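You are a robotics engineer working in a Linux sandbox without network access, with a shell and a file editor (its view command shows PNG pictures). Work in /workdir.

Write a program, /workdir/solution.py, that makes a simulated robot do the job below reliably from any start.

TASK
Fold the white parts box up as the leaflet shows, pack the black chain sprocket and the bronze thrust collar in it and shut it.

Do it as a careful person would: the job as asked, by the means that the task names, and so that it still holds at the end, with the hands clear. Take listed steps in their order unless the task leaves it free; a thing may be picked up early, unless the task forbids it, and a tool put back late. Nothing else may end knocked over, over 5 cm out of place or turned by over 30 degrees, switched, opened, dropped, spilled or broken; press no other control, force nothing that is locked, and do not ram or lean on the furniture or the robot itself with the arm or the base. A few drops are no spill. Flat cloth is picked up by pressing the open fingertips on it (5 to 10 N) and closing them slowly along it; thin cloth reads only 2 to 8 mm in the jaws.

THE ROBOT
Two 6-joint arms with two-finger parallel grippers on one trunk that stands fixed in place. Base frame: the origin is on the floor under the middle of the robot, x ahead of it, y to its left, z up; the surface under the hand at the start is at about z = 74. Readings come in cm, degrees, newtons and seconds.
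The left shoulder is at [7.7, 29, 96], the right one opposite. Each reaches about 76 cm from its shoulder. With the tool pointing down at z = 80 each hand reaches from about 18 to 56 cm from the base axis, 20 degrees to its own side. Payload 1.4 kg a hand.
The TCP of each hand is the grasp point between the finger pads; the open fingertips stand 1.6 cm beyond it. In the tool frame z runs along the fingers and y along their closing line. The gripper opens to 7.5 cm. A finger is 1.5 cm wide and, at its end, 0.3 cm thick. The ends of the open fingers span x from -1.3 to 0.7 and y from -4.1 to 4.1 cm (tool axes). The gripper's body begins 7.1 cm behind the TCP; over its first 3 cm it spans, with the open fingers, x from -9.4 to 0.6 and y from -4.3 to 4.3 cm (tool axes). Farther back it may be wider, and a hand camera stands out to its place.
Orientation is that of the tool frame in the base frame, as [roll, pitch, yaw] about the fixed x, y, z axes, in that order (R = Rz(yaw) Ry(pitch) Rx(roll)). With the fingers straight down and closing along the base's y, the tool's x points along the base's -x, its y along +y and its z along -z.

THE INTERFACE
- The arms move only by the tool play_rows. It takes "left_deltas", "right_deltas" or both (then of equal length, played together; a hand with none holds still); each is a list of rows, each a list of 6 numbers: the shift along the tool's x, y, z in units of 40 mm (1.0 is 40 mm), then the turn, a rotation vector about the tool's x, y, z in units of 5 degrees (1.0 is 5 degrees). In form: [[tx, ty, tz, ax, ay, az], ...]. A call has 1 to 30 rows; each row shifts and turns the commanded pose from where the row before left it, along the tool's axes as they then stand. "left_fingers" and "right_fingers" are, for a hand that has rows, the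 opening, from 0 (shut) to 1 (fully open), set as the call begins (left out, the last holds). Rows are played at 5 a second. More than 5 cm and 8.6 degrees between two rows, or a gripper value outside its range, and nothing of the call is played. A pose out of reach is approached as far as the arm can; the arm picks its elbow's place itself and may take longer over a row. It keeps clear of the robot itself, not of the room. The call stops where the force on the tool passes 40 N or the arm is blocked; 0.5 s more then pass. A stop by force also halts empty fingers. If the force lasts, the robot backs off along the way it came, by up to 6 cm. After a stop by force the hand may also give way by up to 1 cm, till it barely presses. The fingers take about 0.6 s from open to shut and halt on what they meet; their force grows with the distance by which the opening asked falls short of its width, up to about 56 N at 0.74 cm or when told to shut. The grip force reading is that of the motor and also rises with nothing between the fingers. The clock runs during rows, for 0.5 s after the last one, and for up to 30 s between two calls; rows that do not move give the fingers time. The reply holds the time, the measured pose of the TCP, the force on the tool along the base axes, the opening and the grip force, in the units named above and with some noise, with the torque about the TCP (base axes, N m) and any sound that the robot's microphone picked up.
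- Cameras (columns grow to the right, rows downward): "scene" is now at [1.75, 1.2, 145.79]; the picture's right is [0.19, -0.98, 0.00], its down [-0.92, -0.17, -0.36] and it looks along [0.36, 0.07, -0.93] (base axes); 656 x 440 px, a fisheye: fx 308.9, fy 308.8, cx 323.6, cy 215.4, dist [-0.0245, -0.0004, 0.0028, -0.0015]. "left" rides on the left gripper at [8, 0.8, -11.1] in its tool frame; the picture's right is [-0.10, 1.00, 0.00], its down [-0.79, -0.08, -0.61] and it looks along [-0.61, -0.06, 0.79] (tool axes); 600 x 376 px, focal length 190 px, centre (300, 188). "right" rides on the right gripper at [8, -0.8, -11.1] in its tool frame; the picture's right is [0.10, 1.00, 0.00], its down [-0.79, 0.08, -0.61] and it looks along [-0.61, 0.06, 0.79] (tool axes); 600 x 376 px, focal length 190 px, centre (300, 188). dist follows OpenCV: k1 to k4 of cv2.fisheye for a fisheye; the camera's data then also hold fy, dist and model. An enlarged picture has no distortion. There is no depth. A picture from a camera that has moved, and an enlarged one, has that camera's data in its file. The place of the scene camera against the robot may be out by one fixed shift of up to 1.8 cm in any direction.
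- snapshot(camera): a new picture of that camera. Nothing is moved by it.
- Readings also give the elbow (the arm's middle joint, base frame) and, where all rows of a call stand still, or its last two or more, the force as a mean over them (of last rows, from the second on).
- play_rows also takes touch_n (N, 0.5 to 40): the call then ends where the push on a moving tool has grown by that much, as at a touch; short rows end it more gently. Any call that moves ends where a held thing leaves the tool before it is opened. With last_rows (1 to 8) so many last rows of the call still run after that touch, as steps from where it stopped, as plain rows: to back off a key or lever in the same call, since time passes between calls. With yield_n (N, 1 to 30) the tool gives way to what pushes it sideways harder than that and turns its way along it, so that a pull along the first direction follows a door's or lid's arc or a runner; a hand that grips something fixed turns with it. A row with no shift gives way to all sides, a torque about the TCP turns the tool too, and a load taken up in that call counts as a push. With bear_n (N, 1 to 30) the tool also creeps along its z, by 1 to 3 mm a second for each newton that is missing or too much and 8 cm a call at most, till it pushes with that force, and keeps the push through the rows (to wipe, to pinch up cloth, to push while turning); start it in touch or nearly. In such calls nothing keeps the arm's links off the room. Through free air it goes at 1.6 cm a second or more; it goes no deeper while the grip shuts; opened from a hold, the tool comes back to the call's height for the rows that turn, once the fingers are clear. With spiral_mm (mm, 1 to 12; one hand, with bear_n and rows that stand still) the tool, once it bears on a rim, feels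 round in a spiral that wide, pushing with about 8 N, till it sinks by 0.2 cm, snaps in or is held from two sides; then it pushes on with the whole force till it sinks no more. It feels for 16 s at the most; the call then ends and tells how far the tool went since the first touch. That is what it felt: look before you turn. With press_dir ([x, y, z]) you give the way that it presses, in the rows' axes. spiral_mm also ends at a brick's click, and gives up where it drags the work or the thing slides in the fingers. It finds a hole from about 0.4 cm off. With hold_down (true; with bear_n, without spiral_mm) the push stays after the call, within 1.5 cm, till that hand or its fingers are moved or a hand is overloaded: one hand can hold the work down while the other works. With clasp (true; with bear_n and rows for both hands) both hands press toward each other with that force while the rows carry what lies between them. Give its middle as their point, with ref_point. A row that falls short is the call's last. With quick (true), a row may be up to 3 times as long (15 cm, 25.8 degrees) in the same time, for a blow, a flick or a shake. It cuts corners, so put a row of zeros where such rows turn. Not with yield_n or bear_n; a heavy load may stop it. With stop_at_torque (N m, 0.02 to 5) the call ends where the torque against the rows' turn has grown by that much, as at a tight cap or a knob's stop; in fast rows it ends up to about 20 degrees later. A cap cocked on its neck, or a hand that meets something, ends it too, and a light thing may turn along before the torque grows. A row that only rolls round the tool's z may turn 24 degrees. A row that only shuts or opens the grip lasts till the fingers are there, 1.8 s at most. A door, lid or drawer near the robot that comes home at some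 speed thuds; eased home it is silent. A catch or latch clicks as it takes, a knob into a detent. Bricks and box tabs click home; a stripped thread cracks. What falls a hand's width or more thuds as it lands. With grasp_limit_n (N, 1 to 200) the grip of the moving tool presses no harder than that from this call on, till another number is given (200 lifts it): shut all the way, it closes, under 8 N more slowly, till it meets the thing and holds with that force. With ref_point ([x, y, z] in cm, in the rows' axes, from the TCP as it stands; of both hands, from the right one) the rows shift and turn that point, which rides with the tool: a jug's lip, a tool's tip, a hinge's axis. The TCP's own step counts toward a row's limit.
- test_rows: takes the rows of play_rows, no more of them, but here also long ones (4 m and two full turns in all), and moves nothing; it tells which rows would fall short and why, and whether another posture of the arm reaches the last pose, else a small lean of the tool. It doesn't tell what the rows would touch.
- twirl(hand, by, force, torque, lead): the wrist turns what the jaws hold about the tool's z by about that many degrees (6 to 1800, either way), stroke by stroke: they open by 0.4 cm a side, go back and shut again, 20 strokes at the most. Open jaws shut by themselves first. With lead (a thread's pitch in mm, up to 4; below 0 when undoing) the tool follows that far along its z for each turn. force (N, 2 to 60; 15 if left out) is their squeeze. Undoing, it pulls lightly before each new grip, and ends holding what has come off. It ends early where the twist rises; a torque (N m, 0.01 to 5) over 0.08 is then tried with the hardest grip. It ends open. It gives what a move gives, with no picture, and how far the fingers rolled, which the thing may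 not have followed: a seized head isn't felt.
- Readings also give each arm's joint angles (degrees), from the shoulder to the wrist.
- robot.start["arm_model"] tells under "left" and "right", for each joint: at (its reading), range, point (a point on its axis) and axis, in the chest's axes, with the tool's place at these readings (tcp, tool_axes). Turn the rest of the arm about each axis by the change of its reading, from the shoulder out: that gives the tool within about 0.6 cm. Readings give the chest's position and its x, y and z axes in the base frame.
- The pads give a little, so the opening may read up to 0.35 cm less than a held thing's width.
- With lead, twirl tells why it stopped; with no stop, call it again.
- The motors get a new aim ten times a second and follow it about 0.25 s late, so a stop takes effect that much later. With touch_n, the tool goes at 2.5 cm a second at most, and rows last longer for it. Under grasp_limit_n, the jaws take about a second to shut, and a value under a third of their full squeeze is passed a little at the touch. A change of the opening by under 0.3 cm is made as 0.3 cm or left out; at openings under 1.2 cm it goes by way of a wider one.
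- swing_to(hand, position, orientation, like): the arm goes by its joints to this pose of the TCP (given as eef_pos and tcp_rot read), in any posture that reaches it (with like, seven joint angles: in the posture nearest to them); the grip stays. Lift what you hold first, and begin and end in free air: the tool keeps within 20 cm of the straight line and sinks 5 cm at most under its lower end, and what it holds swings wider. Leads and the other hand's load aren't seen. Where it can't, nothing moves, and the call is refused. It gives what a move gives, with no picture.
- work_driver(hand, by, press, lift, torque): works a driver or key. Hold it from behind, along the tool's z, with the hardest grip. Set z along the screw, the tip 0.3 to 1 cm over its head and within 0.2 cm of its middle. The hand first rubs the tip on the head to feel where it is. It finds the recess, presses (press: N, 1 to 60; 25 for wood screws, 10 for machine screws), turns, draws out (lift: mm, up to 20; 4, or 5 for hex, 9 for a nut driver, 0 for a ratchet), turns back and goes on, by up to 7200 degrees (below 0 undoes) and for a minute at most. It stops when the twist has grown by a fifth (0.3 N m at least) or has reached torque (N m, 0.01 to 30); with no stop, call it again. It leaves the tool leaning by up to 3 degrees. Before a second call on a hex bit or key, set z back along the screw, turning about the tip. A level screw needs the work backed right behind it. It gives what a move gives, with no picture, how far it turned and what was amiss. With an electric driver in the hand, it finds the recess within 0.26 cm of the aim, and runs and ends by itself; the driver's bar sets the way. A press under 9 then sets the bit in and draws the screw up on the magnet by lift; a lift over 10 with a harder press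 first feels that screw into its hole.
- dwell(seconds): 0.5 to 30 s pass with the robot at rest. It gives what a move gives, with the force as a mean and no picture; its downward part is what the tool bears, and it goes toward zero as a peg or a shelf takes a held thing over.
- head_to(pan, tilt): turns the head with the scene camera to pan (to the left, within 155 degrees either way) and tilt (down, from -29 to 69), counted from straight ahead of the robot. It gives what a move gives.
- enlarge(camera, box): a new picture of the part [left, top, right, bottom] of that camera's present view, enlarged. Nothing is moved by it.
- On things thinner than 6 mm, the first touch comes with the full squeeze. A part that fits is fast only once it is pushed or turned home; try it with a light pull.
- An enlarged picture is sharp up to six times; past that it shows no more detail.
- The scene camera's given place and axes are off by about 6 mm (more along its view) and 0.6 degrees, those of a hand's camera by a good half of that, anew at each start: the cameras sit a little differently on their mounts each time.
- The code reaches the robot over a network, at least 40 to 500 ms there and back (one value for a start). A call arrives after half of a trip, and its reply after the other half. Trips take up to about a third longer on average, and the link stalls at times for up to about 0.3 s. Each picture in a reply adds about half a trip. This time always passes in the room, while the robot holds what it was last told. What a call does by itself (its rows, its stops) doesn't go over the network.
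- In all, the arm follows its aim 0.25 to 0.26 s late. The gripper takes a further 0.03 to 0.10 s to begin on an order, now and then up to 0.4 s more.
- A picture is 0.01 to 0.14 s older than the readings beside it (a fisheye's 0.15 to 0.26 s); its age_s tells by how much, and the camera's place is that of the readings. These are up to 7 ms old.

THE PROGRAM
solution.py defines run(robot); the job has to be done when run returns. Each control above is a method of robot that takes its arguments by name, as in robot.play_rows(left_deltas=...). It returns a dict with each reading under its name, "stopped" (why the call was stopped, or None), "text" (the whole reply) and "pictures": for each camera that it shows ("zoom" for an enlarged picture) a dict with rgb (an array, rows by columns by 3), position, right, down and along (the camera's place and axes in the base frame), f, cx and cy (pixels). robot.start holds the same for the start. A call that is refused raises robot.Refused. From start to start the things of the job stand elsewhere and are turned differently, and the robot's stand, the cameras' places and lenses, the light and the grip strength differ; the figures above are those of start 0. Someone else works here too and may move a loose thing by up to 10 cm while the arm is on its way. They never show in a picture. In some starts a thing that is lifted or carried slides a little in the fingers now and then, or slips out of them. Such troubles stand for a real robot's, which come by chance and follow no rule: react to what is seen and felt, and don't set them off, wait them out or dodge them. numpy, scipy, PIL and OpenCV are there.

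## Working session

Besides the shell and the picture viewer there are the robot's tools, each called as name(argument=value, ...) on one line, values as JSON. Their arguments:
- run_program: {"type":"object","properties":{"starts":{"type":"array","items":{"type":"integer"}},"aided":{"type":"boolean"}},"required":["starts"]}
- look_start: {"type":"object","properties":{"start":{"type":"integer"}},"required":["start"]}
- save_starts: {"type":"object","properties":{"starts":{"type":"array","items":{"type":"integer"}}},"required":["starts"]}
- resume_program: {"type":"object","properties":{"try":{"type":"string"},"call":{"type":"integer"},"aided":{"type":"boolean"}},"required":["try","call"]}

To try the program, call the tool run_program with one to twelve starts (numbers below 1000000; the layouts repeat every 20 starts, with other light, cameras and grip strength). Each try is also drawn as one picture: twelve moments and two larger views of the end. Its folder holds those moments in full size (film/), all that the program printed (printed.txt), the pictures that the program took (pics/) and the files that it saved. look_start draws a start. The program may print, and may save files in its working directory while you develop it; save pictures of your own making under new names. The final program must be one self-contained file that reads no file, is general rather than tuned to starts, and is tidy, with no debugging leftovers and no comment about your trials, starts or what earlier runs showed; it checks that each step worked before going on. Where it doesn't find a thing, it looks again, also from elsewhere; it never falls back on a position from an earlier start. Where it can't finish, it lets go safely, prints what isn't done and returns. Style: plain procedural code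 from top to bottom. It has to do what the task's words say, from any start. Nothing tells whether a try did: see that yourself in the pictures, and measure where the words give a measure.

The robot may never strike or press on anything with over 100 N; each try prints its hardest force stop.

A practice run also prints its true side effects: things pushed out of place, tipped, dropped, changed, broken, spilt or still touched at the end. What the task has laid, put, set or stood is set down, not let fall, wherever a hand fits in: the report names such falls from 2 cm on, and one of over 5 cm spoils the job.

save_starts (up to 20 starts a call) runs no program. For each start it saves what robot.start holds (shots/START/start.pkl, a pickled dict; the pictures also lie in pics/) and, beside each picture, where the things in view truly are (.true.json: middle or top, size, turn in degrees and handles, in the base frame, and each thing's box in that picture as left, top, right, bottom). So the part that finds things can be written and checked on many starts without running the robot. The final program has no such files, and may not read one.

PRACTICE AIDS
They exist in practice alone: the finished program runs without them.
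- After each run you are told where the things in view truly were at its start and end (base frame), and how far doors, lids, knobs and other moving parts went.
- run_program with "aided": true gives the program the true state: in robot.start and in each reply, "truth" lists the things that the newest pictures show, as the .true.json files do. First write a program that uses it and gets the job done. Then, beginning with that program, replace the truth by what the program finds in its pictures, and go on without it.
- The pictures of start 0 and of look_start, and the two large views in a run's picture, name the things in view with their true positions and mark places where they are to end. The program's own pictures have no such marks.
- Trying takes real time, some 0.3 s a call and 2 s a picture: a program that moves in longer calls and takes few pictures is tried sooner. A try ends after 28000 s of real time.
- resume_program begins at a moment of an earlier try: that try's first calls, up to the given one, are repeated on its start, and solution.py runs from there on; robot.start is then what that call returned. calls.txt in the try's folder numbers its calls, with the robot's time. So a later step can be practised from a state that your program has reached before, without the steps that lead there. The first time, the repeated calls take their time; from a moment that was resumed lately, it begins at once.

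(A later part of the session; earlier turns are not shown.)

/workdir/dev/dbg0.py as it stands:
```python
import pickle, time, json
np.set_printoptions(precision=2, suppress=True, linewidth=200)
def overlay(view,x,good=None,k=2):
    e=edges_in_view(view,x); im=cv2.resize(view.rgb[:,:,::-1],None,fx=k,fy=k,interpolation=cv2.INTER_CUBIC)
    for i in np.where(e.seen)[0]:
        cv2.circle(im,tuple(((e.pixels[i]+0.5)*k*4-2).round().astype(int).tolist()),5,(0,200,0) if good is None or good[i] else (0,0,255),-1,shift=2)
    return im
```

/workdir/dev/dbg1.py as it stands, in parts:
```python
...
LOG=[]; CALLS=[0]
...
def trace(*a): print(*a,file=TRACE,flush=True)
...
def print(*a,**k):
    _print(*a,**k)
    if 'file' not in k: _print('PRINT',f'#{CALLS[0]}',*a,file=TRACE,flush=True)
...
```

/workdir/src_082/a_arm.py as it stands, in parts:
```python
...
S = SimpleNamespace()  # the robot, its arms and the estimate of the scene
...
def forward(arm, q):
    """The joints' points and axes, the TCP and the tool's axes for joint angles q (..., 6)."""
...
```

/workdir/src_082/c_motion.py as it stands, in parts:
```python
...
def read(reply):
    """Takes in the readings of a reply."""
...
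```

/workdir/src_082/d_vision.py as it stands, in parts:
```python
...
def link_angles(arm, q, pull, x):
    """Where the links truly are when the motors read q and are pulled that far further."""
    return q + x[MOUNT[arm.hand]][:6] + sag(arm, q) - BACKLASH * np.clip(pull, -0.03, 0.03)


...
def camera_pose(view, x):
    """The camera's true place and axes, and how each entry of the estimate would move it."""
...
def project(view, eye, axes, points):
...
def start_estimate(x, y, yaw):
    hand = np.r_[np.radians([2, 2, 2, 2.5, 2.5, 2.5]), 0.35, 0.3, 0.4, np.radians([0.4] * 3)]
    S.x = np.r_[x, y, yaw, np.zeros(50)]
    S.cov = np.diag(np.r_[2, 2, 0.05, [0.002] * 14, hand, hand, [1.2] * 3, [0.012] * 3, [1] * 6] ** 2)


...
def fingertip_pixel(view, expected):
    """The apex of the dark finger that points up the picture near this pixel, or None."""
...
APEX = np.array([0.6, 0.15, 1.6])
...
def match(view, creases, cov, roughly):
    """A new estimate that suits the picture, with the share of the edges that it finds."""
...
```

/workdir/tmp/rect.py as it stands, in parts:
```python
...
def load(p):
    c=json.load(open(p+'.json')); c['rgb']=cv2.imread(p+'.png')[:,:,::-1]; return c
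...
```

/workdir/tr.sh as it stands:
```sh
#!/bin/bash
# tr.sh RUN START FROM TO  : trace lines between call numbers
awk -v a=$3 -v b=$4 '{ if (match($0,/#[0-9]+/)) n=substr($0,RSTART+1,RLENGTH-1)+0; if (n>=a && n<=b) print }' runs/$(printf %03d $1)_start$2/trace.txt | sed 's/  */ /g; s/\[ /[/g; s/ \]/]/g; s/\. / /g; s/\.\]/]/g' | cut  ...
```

```bash
cd /workdir && cat > tmp/seq.py <<'EOF'
import sys,re,glob
for run in sys.argv[1:]:
  for d in sorted(glob.glob(f'runs/{int(run):03d}_start*'),key=lambda d:int(d.split('start')[1])):
    seq={}; stop=''; last=None
    for l in open(d+'/trace.txt'):
        if 'STOP' in l or 'passed its limit' in l: stop='!'
        m=re.match(r'== \d+ #\d+ (pick_up|prise|bend|press_over) (\S+) (\w) (\S+)',l)
        if m:
            a=re.search(' '+re.escape(m[2])+r'=(\d+)',l); last=m[2]
            seq.setdefault(m[2],[m[3]+':']).append({'pick_up':'u','prise':'p','bend':'b','press_over':'o'}[m[1]]+(a[1] if a else '0')+stop); stop=''
        elif l.startswith('PRINT') and last and 'stopped short' in l: seq[last].append('X'); stop=''
        elif l.startswith('=='): stop=''
    print(d[5:].replace('_start',':'),' | '.join(k+' '+' '.join(v) for k,v in seq.items()))
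EOF
python3 tmp/seq.py 76 82
```

```text
076:11 inner l: u21 | s+ l: u17 p32 X o80 | s- l: u0 u22 p37 p75 X | w+ l: u23 p82 o96 | w- l: u0! u0! u0! X u0! X u0! u0! u0! X u0! u24 p39 b75 o89 | flap l: u24 p60
076:18 inner l: u22 | s- l: u0! u21 p36 p76 | s+ l: u0 u0 u0 u0 u0 u0 u0 u0 u0 u0 u0 u21 p39 b39 p73 o74 | w- r: u0 u24 p77 o92 | w+ r: u22 p73 o86 o93 | flap l: u0 u23 p59
076:19 inner l: u22 | s+ l: u0! X X X o79 | s- l: u23 p38 b38 p74 | w+ l: u24 X o93 | w- l: u23 p74 o92 | flap l: u24 p57
076:20 
076:22 inner l: u0! u22 | s+ l: u19 X p74 o81 | s- l: u26 p38 b34 p74
076:25 inner l: u24 | s+ l: u0! u24 p40 b40 p75 | s- l: u23 p70 o78 | w+ l: u24 p49 b76 o94 | w- l: u24 p73 o93 | flap l: u24 p56
076:27 inner l: u22 | s+ l: u0! u18 p36 X o80 | s- l: u0 u0! u0 u23 p36 p76 | w+ l: u21 p84 o93 | w- l: u0 u25 p49 b75 o91 | flap l: u24 p58
076:28 inner r: u21 | s+ l: u23 X p76 | s- l: u0 u22 p72 o79 | w+ l: u24 p79 o94 | w- l: u24 p36 p76 o88 | flap l: u24 p56
076:29 
076:30 inner l: u22 | s+ l: u6 u8! u29 X o78 | s- l: u26 p71 o78 | w+ l: u24 p9 u30 p10 u31 p11 u32 p11 u31 p11 u32 p11 u10 u23! p77 o96 | w- l: u0 u23 p73 o91 | flap l: u24 p56
076:33 inner l: u21 | s+ l: u18 p32 p76 | s- l: u23 p36 p75 X X
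076:35 inner l: u23 | s+ l: u23 p73 o80 | s- l: u0 u23 p44 b75
082:18 inner l: u23 | s- l: u23 p73 o78 | s+ l: u0 u22 p70 o75 | w- r: u24 p76 o88 o98 | w+ r: u23 p73 o90 | flap r: u23 p56
082:19 inner l: u0! u22 | s+ l: u8 u28 p72 o80 | s- l: u23 p38 b75 | w+ l: u24 p72 o94 | w- l: u0 u0! u0 u0! u22 p39 b74 o90 | flap l: u24 p59
082:20 inner l: u22 | s+ l: u22 p68 o76 | s- l: u23 p37 p74 o76 | w+ l: u24 p77 o91 | w- l: u26 p72 o92 | flap l: u24 p62
082:21 inner l: u22 | s+ l: u5 u23 p35 X o80 | s- l: u0 u0 u0 u22 p35 p75 | w+ l: u24 p9 u30 p10 u31 p11 u10 u10 u10 u10 u10 u30 p11 u10 u10 u10 u31 p44 b76 o95 | w- l: u24 p36 p82 o90 | flap l: u24 p60
082:22 inner l: u21 | s+ l: u20 p34 p75 | s- l: u26 p38 b36 p74 | w+ l: u24 p74 o94 | w- l: u24 p40 b35 p80 o88 o95 | flap l: u23 p61
082:24 inner l: u22 | s+ l: u0! u0! u6! u27 X b39 X o23 p72 o81 | s- l: u0 u0 u0 u23 p36 p75 | w+ l: u0! u24 p82 o96 | w- l: u0 u24 p39 b75 o88 | flap l: u24 p62
082:26 inner l: u22 | s+ l: u23 p38 b38 p76 | s- l: u0 u0 u0 u22 p34 p75 | w+ l: u24 p83 o96 | w- l: u0 u24 p38 b34 p72 o88 | flap l: u23 p60
082:28 inner r: u22
082:29 inner l: u21 | s+ l: u22 p41 b41 p75 | s- l: u23 p37 p74 | w+ l: u24 p77 o95 | w- l: u24 p37 p80 o89 | flap l: u23 p59
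082:30 inner l: u21 | s+ l: u0! u0! u3 u5! u6! u6! u26 p72 o80 | s- l: u0 u0 u0 u22 p38 b38 p75 | w+ l: u0! u24 p83 o96 | w- l: u0 u23 p40 b74 o90 | flap l: u23 p62
082:33 inner l: u21 | s+ l: u0 u5 u22 p39 b39 X o80 | s- l: u23 p35 p75 | w+ l: u23 p72 o96 | w- l: u0 u24 p38 p73 o87 o91 | flap l: u0! u0 u0 u22 p60
082:35 inner l: u22 | s+ l: u0! u23 p40 b40 p76 | s- l: u0 u23 p36 p76 | w+ l: u24 p9 u31 X o94 | w- l: u0! u24 p74 o89 | flap l: u24 p61
```

```bash
cd /workdir && cat > tmp/seq2.py <<'EOF'
import sys,re,glob
rows=[]; ups=[]
for run in sys.argv[1:]:
  for d in sorted(glob.glob(f'runs/{int(run):03d}_start*'),key=lambda d:int(d.split('start')[1])):
    L=[re.sub(r' +',' ',l).replace('[ ','[').replace(' ]',']') for l in open(d+'/trace.txt') if l.startswith(('#','=='))]
    for i,l in enumerate(L):
        if ' prise:6 ' in l:
            aim=[float(x) for x in re.search(r'\[(.*?)\]',l)[1].split()]
            n='flap' if aim[1]>26 else ('w' if aim[1]>15 else 's')+'-+'[aim[0]>0]
            g=lambda l:(re.search(' '+re.escape(n)+r'=(\d+)',l) or [0,'0'])[1]
            op=lambda l:(re.search(r'op (\S+)',l) or [0,'-'])[1]
            dd=lambda l:float(re.search(r' d \[(.*?)\]',l)[1].split()[0])*(1 if n[1]=='+' else -1)
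            rows.append((int(g(L[i-4])),n,d[5:].replace('_start',':'),f'du {dd(L[i-3]):.1f}',' '.join(f'{g(x)}/{op(x)}'+'!'*('STOP' in x) for x in L[i-1:i+4])))
        if ' pick_up:7 ' in l:
            B=lambda l:[float(x) for x in re.search(r'B\[(.*?)\]',l)[1].split(',')] if 'B[' in l else None
            j=next(k for k in range(i,len(L)) if L[k].startswith('=='))
            m=re.match(r'== \d+ #\d+ pick_up (\S+) (\w) (\S+)',L[j])
            if m and B(l) and B(L[i-1]):
                a=int((re.search(' '+re.escape(m[1])+r'=(\d+)',L[j]) or [0,0])[1]); a0=int((re.search(' '+re.escape(m[1])+r'=(\d+)',L[i-4]) or [0,0])[1])
                if a0<2: ups.append((m[1],float(m[3]),a>12,'STOP' in l,round(sum((x-y)**2 for x,y in zip(B(l)[:2],B(L[i-1])))**.5,1)))
for r in sorted(rows):
    if r[0]>27 or r[1]=='w+': print(*r)
import collections
C=collections.defaultdict(list)
for u in ups: C[u[0],u[1]].append(u)
for k in sorted(C): print(k,'ok',sum(u[2] for u in C[k]),'fail shifts',[str(u[4])+'!'*u[3] for u in C[k] if not u[2]])
EOF
python3 tmp/seq2.py 76 82 | sed "s/'//g"
```

```text
21 w+ 076:27 du -0.0 21/7.45 22/7.03 32/6.72 102/4.09 147/1.04
22 w+ 076:18 du 0.3 22/7.48 23/6.43 27/6.36 122/1.75 128/0.27
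23 w+ 076:11 du -0.0 23/7.45 24/7.28 34/6.68 103/3.93 144/0.94
23 w+ 076:30 du -0.0 23/7.48 23/7.38 33/7.21 109/3.92 137/0.49
23 w+ 082:18 du 0.2 23/7.48 23/6.50 29/6.24 105/3.27 129/0.27
23 w+ 082:33 du -0.1 23/7.49 24/7.33 34/6.75 104/3.21 129/0.27
24 w+ 076:19 du -0.2 23/7.49 24/7.06 33/6.70 130/0.31! 103/2.81
24 w+ 076:25 du 0.1 24/7.49 26/7.01 34/6.69 74/2.94 87/1.86
24 w+ 076:28 du -0.0 24/7.44 24/7.30 34/6.93 102/4.08 140/0.72
24 w+ 076:30 du -0.1 0/7.50 0/6.30 4/4.06 9/0.00 9/0.00
24 w+ 082:19 du -0.1 24/7.50 25/7.34 34/6.72 76/3.64 128/0.24
24 w+ 082:20 du -0.0 24/7.49 25/7.06 34/6.71 112/3.24 138/0.51
24 w+ 082:21 du -0.2 0/7.49 0/6.86 6/5.12 9/0.00 9/0.00
24 w+ 082:22 du 0.1 24/7.43 25/7.06 34/6.71 78/3.56 129/0.27
24 w+ 082:24 du -0.1 24/7.49 25/7.10 34/6.73 143/0.87 142/0.79
24 w+ 082:26 du -0.2 24/7.45 24/7.33 35/6.97 103/4.30 146/0.95
24 w+ 082:29 du 0.1 24/7.46 24/7.33 34/6.99 106/4.00 133/0.31
24 w+ 082:30 du -0.0 24/7.48 24/7.37 34/7.06 104/4.26 147/0.98
24 w+ 082:35 du -0.4 0/7.49 0/6.05 5/4.20 9/0.00 9/0.00
28 s+ 082:19 du -0.2 28/7.50 31/6.85 38/6.47 100/2.71 127/0.26
29 s+ 076:30 du 0.1 29/7.48 29/7.33 37/7.02 126/0.70! 106/3.14
30 w+ 076:30 du -0.0 0/7.48 0/6.70 5/4.62 10/0.04 10/0.07
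30 w+ 082:21 du -0.2 0/7.49 0/6.50 5/4.79 10/0.00 10/0.00
30 w+ 082:21 du -0.4 2/7.46 0/6.11 5/4.46 11/0.03 11/0.07
31 w+ 076:30 du -0.0 0/7.46 0/6.10 4/3.84 11/0.00 11/0.00
31 w+ 076:30 du -0.1 2/7.50 0/6.31 6/4.52 11/0.02 11/0.06
31 w+ 082:21 du -0.3 0/7.46 0/6.11 5/3.86 11/0.00 11/0.00
31 w+ 082:21 du 0.1 14/7.42 14/7.33 23/7.00 79/5.31 80/3.17
31 w+ 082:35 du -0.1 31/7.49 32/7.35 55/6.23 144/1.01! 108/3.50
32 s+ 076:11 du -0.0 32/7.48 61/4.75 81/3.07 129/0.24! 107/2.73
32 s+ 076:22 du 0.1 32/7.29 34/6.82 51/5.72 126/1.82 132/0.27
32 s+ 076:33 du -0.1 32/7.45 33/7.30 52/6.14 133/1.82 131/0.27
32 w+ 076:30 du -0.0 0/7.50 0/6.18 5/4.57 11/0.00 11/0.00
32 w+ 076:30 du 0.1 0/7.49 0/7.15 6/3.70 11/0.00 11/0.00
34 s+ 082:22 du -0.1 34/7.49 45/6.16 72/4.00 130/0.23 131/0.29
34 s- 076:22 du 0.1 34/7.49 49/5.56 75/3.37 129/0.31 130/0.27
34 s- 082:26 du 0.2 34/7.50 46/6.03 73/3.85 131/0.30 130/0.28
34 w- 082:26 du 0.5 34/7.45 52/5.28 87/2.70 129/0.28 130/0.25
35 s+ 082:21 du -0.2 35/7.49 52/6.04 88/3.07 103/2.41! 63/4.88
35 s- 082:21 du 0.3 35/7.49 35/6.44 55/5.12 130/0.23 130/0.26
35 s- 082:24 du 0.3 35/7.49 35/6.37 53/5.22 129/1.02 130/0.28
35 s- 082:33 du 0.0 35/7.49 45/5.91 73/3.53 130/0.72 130/0.25
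35 w- 082:22 du 0.3 35/7.49 54/5.20 86/2.75 146/1.15 141/0.85
36 s+ 076:19 du -0.1 35/7.46 53/5.90 82/3.43 131/0.25! 108/2.76
36 s+ 076:27 du 0.0 36/7.45 56/5.54 85/2.97 133/1.65! 98/4.14
36 s+ 076:28 du 0.2 36/7.48 57/5.10 86/2.48 133/1.34 132/0.24
36 s- 076:18 du 0.1 36/7.44 62/4.79 87/2.69 134/0.89 132/0.30
36 s- 076:27 du 0.2 36/7.50 47/5.88 75/3.58 130/0.25 130/0.28
36 s- 076:33 du 0.5 36/7.47 59/4.28 84/2.19 130/0.27 130/0.27
36 s- 082:22 du -0.0 36/7.49 50/5.87 75/3.67 134/0.94 131/0.25
36 s- 082:35 du 0.0 36/7.46 48/5.81 74/3.53 130/0.24 130/0.24
36 w- 076:28 du 0.5 36/7.46 48/5.54 82/3.02 129/1.13 130/0.25
36 w- 082:21 du 0.3 36/7.49 46/5.68 81/3.17 145/1.22 143/0.96
37 s- 076:11 du 0.2 37/7.50 45/5.89 73/3.50 130/0.29 130/0.28
37 s- 082:20 du 0.2 37/7.49 48/5.73 84/2.54 128/1.01 129/0.27
37 s- 082:29 du -0.0 37/7.48 64/4.52 86/2.58 134/1.12 131/0.26
37 w- 082:29 du 0.1 37/7.50 40/6.14 71/4.13 142/0.83 131/0.27
38 s+ 082:26 du -0.2 38/7.47 62/5.12 85/3.00 136/1.38 132/0.28
38 s- 076:19 du 0.1 38/7.46 50/5.74 78/3.28 128/0.24 128/0.28
38 s- 082:30 du 0.3 38/7.49 47/5.94 74/3.74 130/1.18 131/0.28
38 w- 082:33 du 0.5 38/7.50 44/5.72 76/3.53 138/1.12 131/0.25
39 s+ 076:18 du 0.1 39/7.45 46/5.76 74/3.33 124/0.42 127/0.27
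39 s+ 082:24 du -0.2 38/7.48 58/5.71 84/3.41 113/2.36! 86/4.85
39 s+ 082:33 du -0.1 39/7.49 59/5.51 84/3.36 120/1.92! 99/4.41
40 s+ 076:25 du -0.1 35/7.46 57/5.50 82/3.42 135/1.50 132/0.26
40 s+ 082:35 du -0.1 40/7.46 54/5.84 87/2.94 134/1.57 132/0.24
41 s+ 082:29 du 0.1 41/7.43 63/5.00 86/3.04 135/1.53 132/0.26
(flap, -1.5) ok 0 fail shifts [0.2]
(flap, 0.0) ok 16 fail shifts [0.2, 0.1!]
(flap, 1.5) ok 1 fail shifts [0.6]
(flap, 3.0) ok 1 fail shifts []
(inner, 0.0) ok 20 fail shifts [0.0!, 0.1!]
(inner, 1.5) ok 2 fail shifts []
(s+, -1.5) ok 0 fail shifts [0.0, 0.0, 0.0, 0.2, 0.2]
(s+, 0.0) ok 9 fail shifts [0.2, 0.2, 0.1, 0.3!, 0.2!, 0.1!, 0.2, 0.1, 0.0, 0.0, 0.2!, 0.2!, 0.2, 0.1!]
(s+, 1.5) ok 4 fail shifts [0.1, 0.0, 0.1, 0.5!, 0.5!, 0.6]
(s+, 3.0) ok 1 fail shifts [0.1, 0.2]
(s-, -1.5) ok 0 fail shifts [0.1, 0.1, 0.0, 0.0, 0.0]
(s-, 0.0) ok 11 fail shifts [0.2, 0.0!, 0.2, 0.2, 0.2, 0.2, 0.1, 0.2, 0.2, 0.2]
(s-, 1.5) ok 5 fail shifts [0.1!, 0.1, 0.1, 0.1, 0.1]
(s-, 3.0) ok 5 fail shifts []
(w+, 0.0) ok 16 fail shifts [0.0!, 0.2!]
(w+, 1.5) ok 2 fail shifts []
(w-, -1.5) ok 0 fail shifts [0.1!, 0.1!, 0.1]
(w-, 0.0) ok 9 fail shifts [0.1!, 0.1!, 0.1!, 0.6!, 0.1, 0.1, 0.0, 0.1, 0.1, 0.1, 0.1, 0.1, 0.1!]
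(w-, 1.5) ok 9 fail shifts [0.2!, 0.1!, 0.3!]
(w-, 3.0) ok 0 fail shifts [0.4!]
```

```bash
cd /workdir && ./tr.sh 82 30 352 432 250 | grep -v "travel\|park" | sed 's/ B\[.*//; s/ e[-+]+=[0-9]*//g' | cut -c1-135 | awk 'NR<22 || NR%2==0 || /PRINT|click|look/'; grep "mount" runs/082_start*/trace.txt | sed 's/runs.082_start//; s/.trace.txt//; s/  */ /g'
```

```text
#352 hold_sides:6 l [-0 5.6 6] d [-0.1 0.6 -0.1] F [-1 1 16] op 6.58 g 0 inner=20 s-=81 e--=86 s+=82 e+-=86
#353 hold_sides:6 l [-0 5.6 5.7] d [-0.1 0.6 -0.1] F [-1 1 15] op 5.76 g 0 inner=20 s-=85 e--=86 s+=86 e+-=86
#354 hold_sides:6 l [-0 5.6 5.4] d [-0.1 0.6 -0.1] F [-1 2 16] op 5.03 g 0 inner=20 s-=88 e--=86 s+=88 e+-=86
#355 raise_front:5 r [-0 -22.3 5.2] d [-0.3 -0.1 -0.2] F [-0 0 2] op 0.00 g 39 inner=20 s-=88 e--=86 s+=88 e+-=86
#356 raise_front:6 r [-0 -18.3 0.2] d [-0.2 0.2 0.1] F [1 -1 3] op 0.00 g 39 inner=20 s-=88 e--=86 s+=88 e+-=86
#357 raise_front:8 r [-5.6 -9.1 9.1] d [-0.1 -0.6 -0.3] F [4 -1 -2] op 0.00 g 38 front=63 top=8 inner=34 s-=88 e--=87 s+=88 e+-=87
#358 raise_front:10 r [-5.6 -10.1 8.3] d [-0.2 -0.5 -0.4] F [1 -0 2] op 2.50 g 0 front=66 top=6 inner=31 s-=88 e--=88 s+=88 e+-=88
#359 raise_front:10 r [-5.6 -11 7.5] d [-0.1 -0.5 -0.3] F [-0 -0 2] op 4.99 g 0 front=67 top=6 inner=30 s-=88 e--=88 s+=88 e+-=88
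#360 roll_over:9 r [-5.6 -7.3 7] d [-0.2 -0.4 -0.2] F [-3 -6 4] op 4.98 g 0 front=90 top=9 inner=34 s-=88 e--=90 s+=88 e+-=90
#361 roll_over:9 r [-5.6 -6.4 5.7] d [-0.1 -0.6 -0.1] F [-4 -4 4] op 5.57 g 0 front=90 top=26 inner=47 s-=88 e--=90 s+=88 e+-=90
#362 roll_over:9 r [-5.6 -6.3 4.3] d [-0.1 -0.2 0.1] F [-4 -3 4] op 5.98 g 1 front=90 top=50 inner=48 s-=88 e--=90 s+=88 e+-=90
#363 roll_over:9 r [-5.6 -6.6 3.4] d [-0.1 0.2 -0] F [-4 -1 4] op 5.70 g 1 front=90 top=69 inner=48 s-=88 e--=90 s+=88 e+-=90
#364 roll_over:9 r [-5.6 -6.8 3] d [0.1 0.5 -0.3] F [-4 -2 5] op 5.23 g 1 front=89 top=81 inner=50 s-=88 e--=90 s+=88 e+-=90
#365 roll_over:9 r [-5.6 -7 2.9] d [0.3 0.6 -0.3] F [-4 -2 4] op 4.64 g 1 front=89 top=85 inner=54 s-=89 e--=90 s+=89 e+-=90
#366 roll_over:9 r [-5.6 -7 2.8] d [0.3 0.8 -0.4] F [-4 -3 4] op 3.66 g 0 front=89 top=85 inner=60 s-=89 e--=90 s+=89 e+-=90
#367 snap_tabs:4 r [-5.6 -7.3 2.6] d [0.4 0.6 -0.3] F [-4 -2 3] op 1.94 g 10 front=89 top=84 inner=81 s-=89 e--=90 s+=89 e+-=90
#368 snap_tabs:8 r [4.8 -7.3 6] d [0.2 0.7 0.1] F [2 2 18] op 1.90 g 18 front=89 top=84 inner=82 s-=89 e--=90 s+=89 e+-=90
#369 snap_tabs:8 r [4.8 -7.3 6] d [0.2 0.7 0.1] F [1 -0 17] op 1.90 g 17 front=89 top=83 inner=83 s-=89 e--=90 s+=89 e+-=90
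#370 snap_tabs:8 r [4.8 -7.3 6] d [0.1 0.8 0] F [-2 -1 24] op 1.90 g 17 front=89 top=83 inner=83 s-=89 e--=90 s+=89 e+-=90
#371 snap_tabs:8 r [4.8 -7.3 6] d [0.1 0.8 0] F [-1 -2 25] op 1.88 g 16 front=89 top=83 inner=83 s-=89 e--=90 s+=89 e+-=90
#372 snap_tabs:8 r [4.8 -7.3 6] d [0.1 0.8 0] F [-2 -2 24] op 1.84 g 28 front=89 top=82 inner=84 s-=89 e--=90 s+=89 e+-=90
#373 snap_tabs:8 r [4.8 -7.3 6] d [0.1 0.8 0] F [-2 -2 24] op 1.82 g 27 front=89 top=82 inner=85 s-=89 e--=90 s+=89 e+-=90
#375 snap_tabs:8 r [4.8 -7.3 6] d [0 0.7 -0.3] F [-4 -2 27] op 1.82 g 19 front=89 top=82 inner=85 s-=89 e--=90 s+=89 e+-=90
#377 snap_tabs:8 r [4.8 -7.3 6] d [0 0.7 -0.2] F [-2 -0 28] op 1.72 g 16 front=89 top=79 inner=90 s-=89 e--=90 s+=88 e+-=90
#379 snap_tabs:8 r [4.8 -7.3 6] d [-0.2 0.6 -0.6] F [-1 -2 29] op 1.70 g 16 front=89 top=78 inner=90 s-=89 e--=90 s+=88 e+-=90
#381 snap_tabs:8 r [4.8 -7.3 6] d [-0.1 0.6 -0.5] F [-0 -1 29] op 1.63 g 8 front=89 top=76 inner=94 s-=89 e--=90 s+=88 e+-=90
#383 roll_over:11 r [-5.6 -7.3 2.3] d [0.4 0.4 -0] F [1 0 4] op 3.04 g 0 front=90 top=75 inner=88 s-=89 e--=90 s+=89 e+-=90
#385 roll_over:13 r [-5.6 -7 2.9] d [-0.1 0.4 0] F [4 4 -1] op 4.66 g 0 front=86 top=66 inner=74 s-=88 e--=89 s+=88 e+-=89
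#387 roll_over:13 r [-5.6 -6.6 3.4] d [-0.5 0.1 -0] F [3 2 -2] op 5.76 g 0 front=82 top=58 inner=65 s-=88 e--=89 s+=88 e+-=89
#389 roll_over:14 r [-5.6 -7.3 9.3] d [0.2 0.1 0.1] F [-5 -4 0] op 6.11 g 0 front=51 top=40 inner=55 back=2 s-=90 e--=87 s+=90 e+-=87
#391 roll_over:16 l [-0 5.6 9.5] d [0 0 0.4] F [-1 -1 -3] op 5.16 g 0 front=51 top=40 inner=55 s-=76 e--=86 s+=81 e+-=86
PRINT #392 the tabs haven't clicked; trying again
== 708 #395 let_go front=51 top=40 inner=55 e--=86 e+-=86
 look 45 #397 s ok=True 179/0.80 dpose [-0.8 0.1] -0.5 {'top': -4.9, 'inner': 3.9} 24.3s front=51 top=40 inner=55 e--=86 e+-=86
 look 46 #401 r ok=True 126/0.85 dpose [-0.8 0.1] -0.4 {'top': -4.7, 'inner': 7.5} 1.0s front=51 top=40 inner=55 s-=76 e--=86 s+=81 e+-
 look 47 #404 l ok=True 182/0.83 dpose [-0.8 0.1] -0.3 {'top': -5.3, 'inner': 6.7} 0.1s front=51 top=40 inner=55 s-=76 e--=86 s+=81 e+-
#405 touch_down:2 l [-0 5.6 7.3] d [-0.1 -0.1 -0] F [0 1 2] op 7.46 g 0 front=51 top=40 inner=55 s-=76 e--=86 s+=81 e+-=86
#407 hold_sides:6 l [-0 5.6 6] d [-0.3 0 -0.2] F [0 1 15] op 6.64 g 0 front=51 top=40 inner=55 s-=81 e--=86 s+=82 e+-=86
#409 hold_sides:6 l [-0 5.6 5.4] d [-0.3 0.1 -0.1] F [-0 1 16] op 5.11 g 0 front=50 top=40 inner=55 s-=88 e--=86 s+=88 e+-=86
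#411 raise_front:6 r [-4 -10.7 5.1] d [-0.2 -0 0] F [-3 -2 1] op 6.00 g 0 front=51 top=44 inner=55 s-=88 e--=86 s+=88 e+-=86
#413 roll_over:9 r [-5.6 -6.6 3.4] d [-0.2 0.3 0.8] F [-3 -3 8] op 5.72 g 2 front=79 top=51 inner=61 s-=90 e--=89 s+=92 e+-=117
#415 roll_over:9 r [-5.6 -7 2.9] d [-0.1 1 1.8] F [-3 -4 11] op 4.79 g 10 front=82 top=31 inner=83 s-=90 e--=89 s+=92 e+-=116
#417 snap_tabs:4 r [-5.6 -7.3 2.6] d [-0.1 1.4 2.5] F [-2 -5 12] op 4.42 g 14 front=85 top=6 inner=108 s-=90 e--=89 s+=92 e+-=114
#419 snap_tabs:8 r [4.8 -7.3 6] d [-0.1 0.8 1.8] F [7 -1 24] op 4.30 g 18 front=85 top=5 inner=112 s-=90 e--=89 s+=92 e+-=106
#421 snap_tabs:8 r [4.8 -7.3 6] d [-0.2 0.2 0.5] F [8 2 24] op 3.83 g 16 front=87 top=7 inner=122 s-=90 e--=89 s+=92 e+-=97
#423 snap_tabs:8 r [4.8 -7.3 6] d [-0.7 0.7 0] F [-1 0 24] op 1.51 g 0 front=89 top=71 inner=103 s-=89 e--=90 s+=92 e+-=90
#425 snap_tabs:8 r [4.8 -7.3 6] d [-0.7 0.6 -0.1] F [-1 2 29] op 1.62 g 0 front=90 top=71 inner=103 s-=90 e--=90 s+=92 e+-=90
 >> heard: click, click
#428 snap_tabs:11 r [4.8 -7.3 6] d [-0.4 0.3 0.2] F [-3 -0 6] op 1.50 g 0 front=90 top=92 inner=88 s-=90 e--=90 s+=91 e+-=90
#430 roll_over:14 r [-5.6 -7.3 9.3] d [-0 -0.2 -0.5] F [-0 0 -2] op 3.00 g 0 front=90 top=91 inner=88 s-=90 e--=90 s+=91 e+-=90
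#432 roll_over:16 l [-0 5.6 9.5] d [0.1 -0.3 0.1] F [-0 0 -3] op 5.23 g 0 front=90 top=91 inner=88 s-=90 e--=90 s+=91 e+-=90
18:mount [-0.18 -0.32 0.57] [-0.07 -0.07 -0.04] [ 1.07 -1.5 0.17 -0.86 2.87 0.23]
18:mount [0.04 0.07 0.64] [0.17 0.13 0.09] [ 0.3 -1. -0.22 -0.44 1.88 3.4 ]
19:mount [ 0.04 -0.1 -0.25] [-0.03 0.32 0.26] [ 0.29 -1.22 -0.33 -4.11 1.91 6.89]
19:mount [-0.07 0.12 0.14] [0.2 0.05 0.22] [-0.99 -1.38 -0.39 -2.71 0.44 0.11]
20:mount [-0.27 -0.05 0.47] [-0.12 -0.01 -0.01] [ 0.53 -1.2 -0.51 -1.29 1.81 0.31]
20:mount [-0.19 0.13 0.5 ] [ 0. -0.08 0.01] [-0.37 -1.37 0.11 -1.82 0.61 2.96]
21:mount [-0.3 -0.15 -0.06] [-0.05 -0.16 0.34] [-0.84 -0.7 -0.36 2.08 1.02 -0.6 ]
21:mount [ 0.42 0.02 -0.6 ] [-1.24 -0.25 2.71] [ 2.74 -2.09 1.35 -3.4 0.78 -2.83]
22:mount [-0.09 0.39 0.11] [ 0.02 0.03 -0.27] [-0.75 -1.24 -0.23 -1.18 -1.44 1.61]
22:mount [-0.4 -0.09 0.44] [ 0.22 -0.11 -0.25] [-0.99 -1.24 0.18 -0.78 -0.96 -0.33]
24:mount [-0.32 0.04 0.49] [-0.02 -0.01 -0.04] [-0.28 -1.25 -0.06 0.06 0.29 1.43]
24:mount [-0.19 -0.33 0.49] [ 0.04 -0.05 0.27] [-1.27 -0.8 -0.06 1.15 -1.25 0.49]
26:mount [0.06 0.46 0.19] [-0.29 0.32 0.17] [-1.1 -0.6 -0.51 -0.23 -0.91 1.67]
26:mount [-0.14 0.11 0.28] [ 0. -0.25 -0.06] [-0.03 -1.3 0.01 -0.94 1.66 -0.68]
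28:mount [-0.25 0.06 0.26] [-0.03 -0.06 -0.16] [ 0.07 -1.14 0.43 2.15 1.88 -1.09]
28:mount [ 0.14 0.18 -0.26] [ 0.15 -0.07 0.25] [ 0.34 -0.95 0.09 1.66 0.43 1.04]
29:mount [-0.44 0.05 0.71] [-0.06 0.14 0. ] [-0.03 -1.46 1.11 3.46 0.62 0.5 ]
29:mount [-0.39 0.05 0.63] [ 0.12 0.25 -0.03] [-0.95 -1.35 0.42 4.92 -1.43 -0.17]
30:mount [-0.04 0.17 0.32] [-0.11 -0.01 0. ] [ 0.03 -0.72 -0.43 1.27 0.27 -2.9 ]
30:mount [ 0.03 0.2 -0.1 ] [ 0.16 -0.06 -0.04] [-1.47 -1.09 0.7 1.63 -1.82 3.46]
33:mount [-0.02 -0.11 0.42] [ 0.11 0.17 -0.16] [ 0.63 -1.32 0.17 1.17 -0.29 -1.06]
33:mount [-0.22 0.34 0.3 ] [-0.04 0.12 0.14] [-0.86 -1.12 0.34 3.15 0.45 0.92]
35:mount [-0.72 -0.18 0.56] [ 0.25 -0.37 -0.9 ] [ 0.84 -1.3 0.26 0.39 0.58 -2.02]
35:mount [-0.34 -0.04 0.52] [ 0.33 0.06 -0.09] [-0.18 -1.05 -0.08 1.11 -0.19 -3.6 ]
```

```bash
cd /workdir && cat > tmp/seq3.py <<'EOF'
import sys,re,glob
for run in sys.argv[1:]:
  for d in sorted(glob.glob(f'runs/{int(run):03d}_start*'),key=lambda d:int(d.split('start')[1])):
    out=[]
    for l in open(d+'/trace.txt'):
        if ' snap_tabs:' in l:
            g=lambda n:(re.search(' '+n+r'=(\d+)',l) or [0,'-'])[1]
            F=re.search(r'F \[(.*?)\]',l)[1].split()
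            out.append(('\n      ' if 'snap_tabs:4' in l else '')+f"{g('top')}/{g('inner')}"+(f"(F{F[2][:-1]} s{g('s-')},{g('s[+]')})" if len(out)<2 else '')+'!'*('STOP' in l))
        if 'heard: click' in l: out.append('C'*l.count('click'))
    if out: print(d[5:].replace('_start',':'),' '.join(out).replace('\n      ','',1))
EOF
python3 tmp/seq3.py 76 82; grep " look [0-8] " runs/082_start21/trace.txt | cut -c1-90;  grep " look [0-8] " runs/082_start35/trace.txt | cut -c1-90
```

```text
076:11 29/130(F4 s88,88) 45/125(F19 s88,88) 61/110 64/116 69/108 70/110 CC 79/100 79/100
076:18 52/116(F4 s87,87) 59/121(F20 s88,88) 65/114 67/113 79/101 CC 80/101 80/100 80/100
076:19 63/114(F3 s90,88) 64/116(F18 s90,88) 69/109 73/107 CC 82/97 82/97
076:25 42/115(F4 s92,86) 49/124(F18 s92,87) 53/120 58/122 69/109 69/111 71/108 71/109 72/107 73/108 CC 90/91 90/90
076:27 48/123(F3 s88,87) 58/121(F19 s88,88) 69/108 70/111 CC 81/98 82/97
076:28 46/114(F4 s91,86) 55/123(F16 s92,88) 60/118 63/117 68/111 70/110 71/108 71/109 72/108 74/106 CC 89/92 90/91
076:30 48/118(F4 s92,87) 56/123(F19 s92,88) 59/118 61/118 68/112 69/111 71/109 71/109 72/108 72/109 CC 91/90 91/89
076:33 45/117(F5 s91,87) 51/123(F20 s91,87) 54/119! 
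      6/91 6/91 6/91 6/91 5/91 4/92 4/93 13/84! 
      23/67 23/67 24/67 24/67 25/68 66/27 81/19 82/16 82/16 83/16 83/16 84/15 84/15 96/10 91/17 89/20
082:18 34/126(F5 s87,89) 48/124(F19 s87,89) 51/120 57/121 69/108 70/110 CC 81/99 81/99
082:19 64/116(F3 s89,88) 64/116(F18 s89,88) 69/110 79/102 CC 89/91 89/90
082:20 36/125(F4 s91,86) 48/124(F17 s91,87) 52/120 58/122 68/110 69/111 71/108 71/109 CC 89/92 89/91
082:21 32/129(F2 s89,88) 47/124(F16 s89,88) 51/120 56/122 69/106 70/110 CC 81/98 82/98
082:22 51/115(F3 s89,87) 57/122(F16 s90,88) 69/109 69/111 CC 81/98 82/98
082:24 61/113(F3 s89,87) 62/118(F17 s89,88) 69/110 73/107 CC 88/91 89/91
082:26 46/115(F5 s91,86) 52/123(F20 s91,87) 64/111 68/112 71/108 71/109 CC 84/95 85/95
082:29 46/116(F3 s90,87) 55/122(F16 s90,88) 60/116 63/117 CC 80/100 80/100
082:30 84/81(F3 s89,89) 84/82(F18 s89,89) 83/83 83/83 83/83 82/84 82/85 82/85 82/85 79/89 79/90 79/90 78/90 76/94 76/94 76/94 
      6/108 6/108 5/112 5/113 7/122 50/123 71/103 71/103 71/103 77/104 CC 92/88 92/88
082:33 69/108(F3 s90,88) 69/111(F16 s90,88) 68/108 69/111 69/109 74/107 CC 82/97 83/96
082:35 45/114(F4 s91,86) 54/123(F17 s92,88) 59/118 62/118 68/111 69/111 71/108 71/109 72/108 74/107 CC 86/94 88/92
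  look 0 #4 s ok=True 304/0.95 dpose [-1.3  0.3] -0.1 {} 0.3s  B[43.1, 10.2, 74.1],0,0
  look 1 #8 l ok=True 192/0.98 dpose [-0.9  0.1] -0.2 {} 0.2s  B[43.1, 10.2, 74.1],0,0
  look 2 #10 l ok=True 112/0.89 dpose [-0.9  0.1] -0.2 {} 0.2s  B[43.1, 10.2, 74.1],0,0
  look 3 #12 l ok=True 195/0.98 dpose [-0.8  0.2] -0.2 {} 0.1s  B[43.1, 10.2, 74.1],0,0
  look 4 #14 l ok=True 99/0.93 dpose [-0.8  0.2] -0.2 {} 0.4s  B[43.1, 10.2, 74.1],0,0
  look 5 #17 r ok=True 230/0.99 dpose [-0.3  0.9] 0.6 {} 0.3s  B[43.1, 10.2, 74.1],0,0
  look 6 #19 r ok=True 88/0.96 dpose [-0.3  0.9] 0.6 {} 0.2s  B[43.1, 10.2, 74.1],0,0
  look 7 #21 r ok=True 177/0.99 dpose [-0.4  0.7] 0.6 {} 0.1s  B[43.1, 10.2, 74.1],0,0
  look 8 #23 r ok=True 118/0.82 dpose [-0.1  0.6] 0.9 {} 0.2s  B[43.1, 10.2, 74.1],0,0
  look 0 #4 s ok=True 227/0.72 dpose [0.6 0.7] -0.5 {} 0.4s  B[31.9, 14.1, 74.1],25,0
  look 1 #8 l ok=True 154/0.99 dpose [0.2 0.2] -0.3 {} 0.2s  B[31.9, 14.1, 74.1],25,0
  look 2 #10 l ok=True 88/0.92 dpose [-0.2  0.1] -0.3 {} 0.1s  B[31.9, 14.1, 74.1],25,0
  look 3 #12 l ok=True 146/0.98 dpose [-0.2  0.2] -0.3 {} 0.1s  B[31.9, 14.1, 74.1],25,0
  look 4 #14 l ok=True 86/0.90 dpose [-0.2  0.2] -0.3 {} 0.1s  B[31.9, 14.1, 74.1],25,0
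  look 5 #17 r ok=True 156/1.00 dpose [-0.4 -0. ] -0.8 {} 0.2s  B[31.9, 14.1, 74.1],25,0
  look 6 #19 r ok=True 94/1.00 dpose [-0.3 -0. ] -0.7 {} 0.1s  B[31.9, 14.1, 74.1],25,0
  look 7 #21 r ok=True 129/1.00 dpose [-0.3 -0.1] -0.7 {} 0.1s  B[31.9, 14.1, 74.1],25,0
  look 8 #23 r ok=True 91/1.00 dpose [-0.4 -0.2] -0.8 {} 0.1s  B[31.9, 14.1, 74.1],25,0
```

```bash
cd /workdir && export OMP_NUM_THREADS=1 && cat > tmp/v9.py <<'EOF'
# fingertip detections in the calibration pictures
import sys,json,pickle,glob,time
src=''.join(open(f).read() for f in sorted(glob.glob('src/[a-y]_*.py')))
exec(compile(src,'SRC','exec')); exec(open('dev/dbg0.py').read())
rows=[]
for a in sys.argv[1:]:
    r,s=a.split(':'); S.arms,LOG,S.table_edge=pickle.load(open(f'runs/{int(r):03d}_start{s}/log.pkl','rb')); ims=[]; txt=[]
    for v,x0,c0,cr,xt,ro in [l for l in LOG if l[0].name!='scene'][:8]:
        start_estimate(0,0,0); arm=S.arms[v.name]; _,_,p,R=forward(arm,link_angles(arm,*v.arms[arm.hand][:2],S.x))
        for side in (-1,1):
            e=project(v,*camera_pose(v,S.x)[:2],p+R@(APEX*[1,side,1]+[0,side*v.arms[arm.hand][2]/2,0])); f=fingertip_pixel(v,e); c=np.round(e).astype(int)-16
            im=cv2.resize(v.rgb[c[1]:c[1]+36,c[0]:c[0]+33,::-1],None,fx=3,fy=3,interpolation=cv2.INTER_CUBIC)
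            if f is not None: cv2.circle(im,tuple(((f-c+.5)*3).astype(int).tolist()),2,(0,0,255),-1)
            ims.append(im); txt.append('--' if f is None else '%.1f,%.1f'%tuple(f-e))
    print(a,' '.join(txt)); rows.append(np.hstack(ims))
cv2.imwrite('tmp/a.png',np.vstack(rows))
EOF
python3 tmp/v9.py 82:21 82:35 82:20 82:22 82:29 82:19
```

```text
82:21 1.0,-3.9 2.2,-4.7 2.0,-4.2 3.0,-4.3 0.6,-4.0 1.9,-5.4 2.1,-3.9 2.4,-4.8 -0.4,-1.4 -2.6,-1.7 0.5,-1.3 -1.7,-2.2 -0.2,-1.3 -2.4,-1.3 0.4,-2.0 -1.6,-2.9
82:35 -3.5,-10.2 3.8,-5.5 -1.6,-5.7 5.3,-4.8 -4.5,-5.1 3.1,-6.2 -2.4,-5.9 5.0,-5.3 -0.2,0.3 3.7,0.8 -1.5,-2.0 3.6,-1.5 1.1,0.5 5.1,2.4 -1.2,-0.5 3.7,0.3
82:20 -1.9,0.7 1.7,-0.0 -1.8,-0.6 2.6,-0.8 -2.5,0.7 1.5,0.1 -- 1.6,-0.5 -3.1,-0.4 0.8,0.5 -3.2,1.9 0.3,1.9 -3.1,-0.6 0.6,0.1 -4.3,1.4 -0.7,1.4
82:22 -- -5.6,0.6 -5.7,0.1 -4.9,0.7 -6.2,0.0 -5.2,-0.2 -- -5.2,0.1 0.2,-2.1 4.3,-1.2 -0.3,-2.4 -- -0.5,-3.1 3.6,-1.4 0.1,-1.9 4.3,-1.4
82:29 -4.5,1.0 1.4,0.4 -3.9,0.6 2.1,0.2 -4.7,0.3 1.4,-0.3 -4.1,0.3 1.8,0.4 -2.7,1.1 2.5,1.8 -2.6,-0.4 3.2,-0.3 -3.3,0.7 2.0,1.8 -2.1,-0.1 3.2,0.2
82:19 1.8,0.7 0.4,0.0 3.4,-0.5 2.3,0.1 2.1,0.2 0.7,-0.6 2.5,-0.5 1.0,-0.4 -1.4,0.2 -0.1,0.4 -0.6,0.9 0.5,0.4 -- -0.0,0.7 -1.2,0.1 0.3,-0.3
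```

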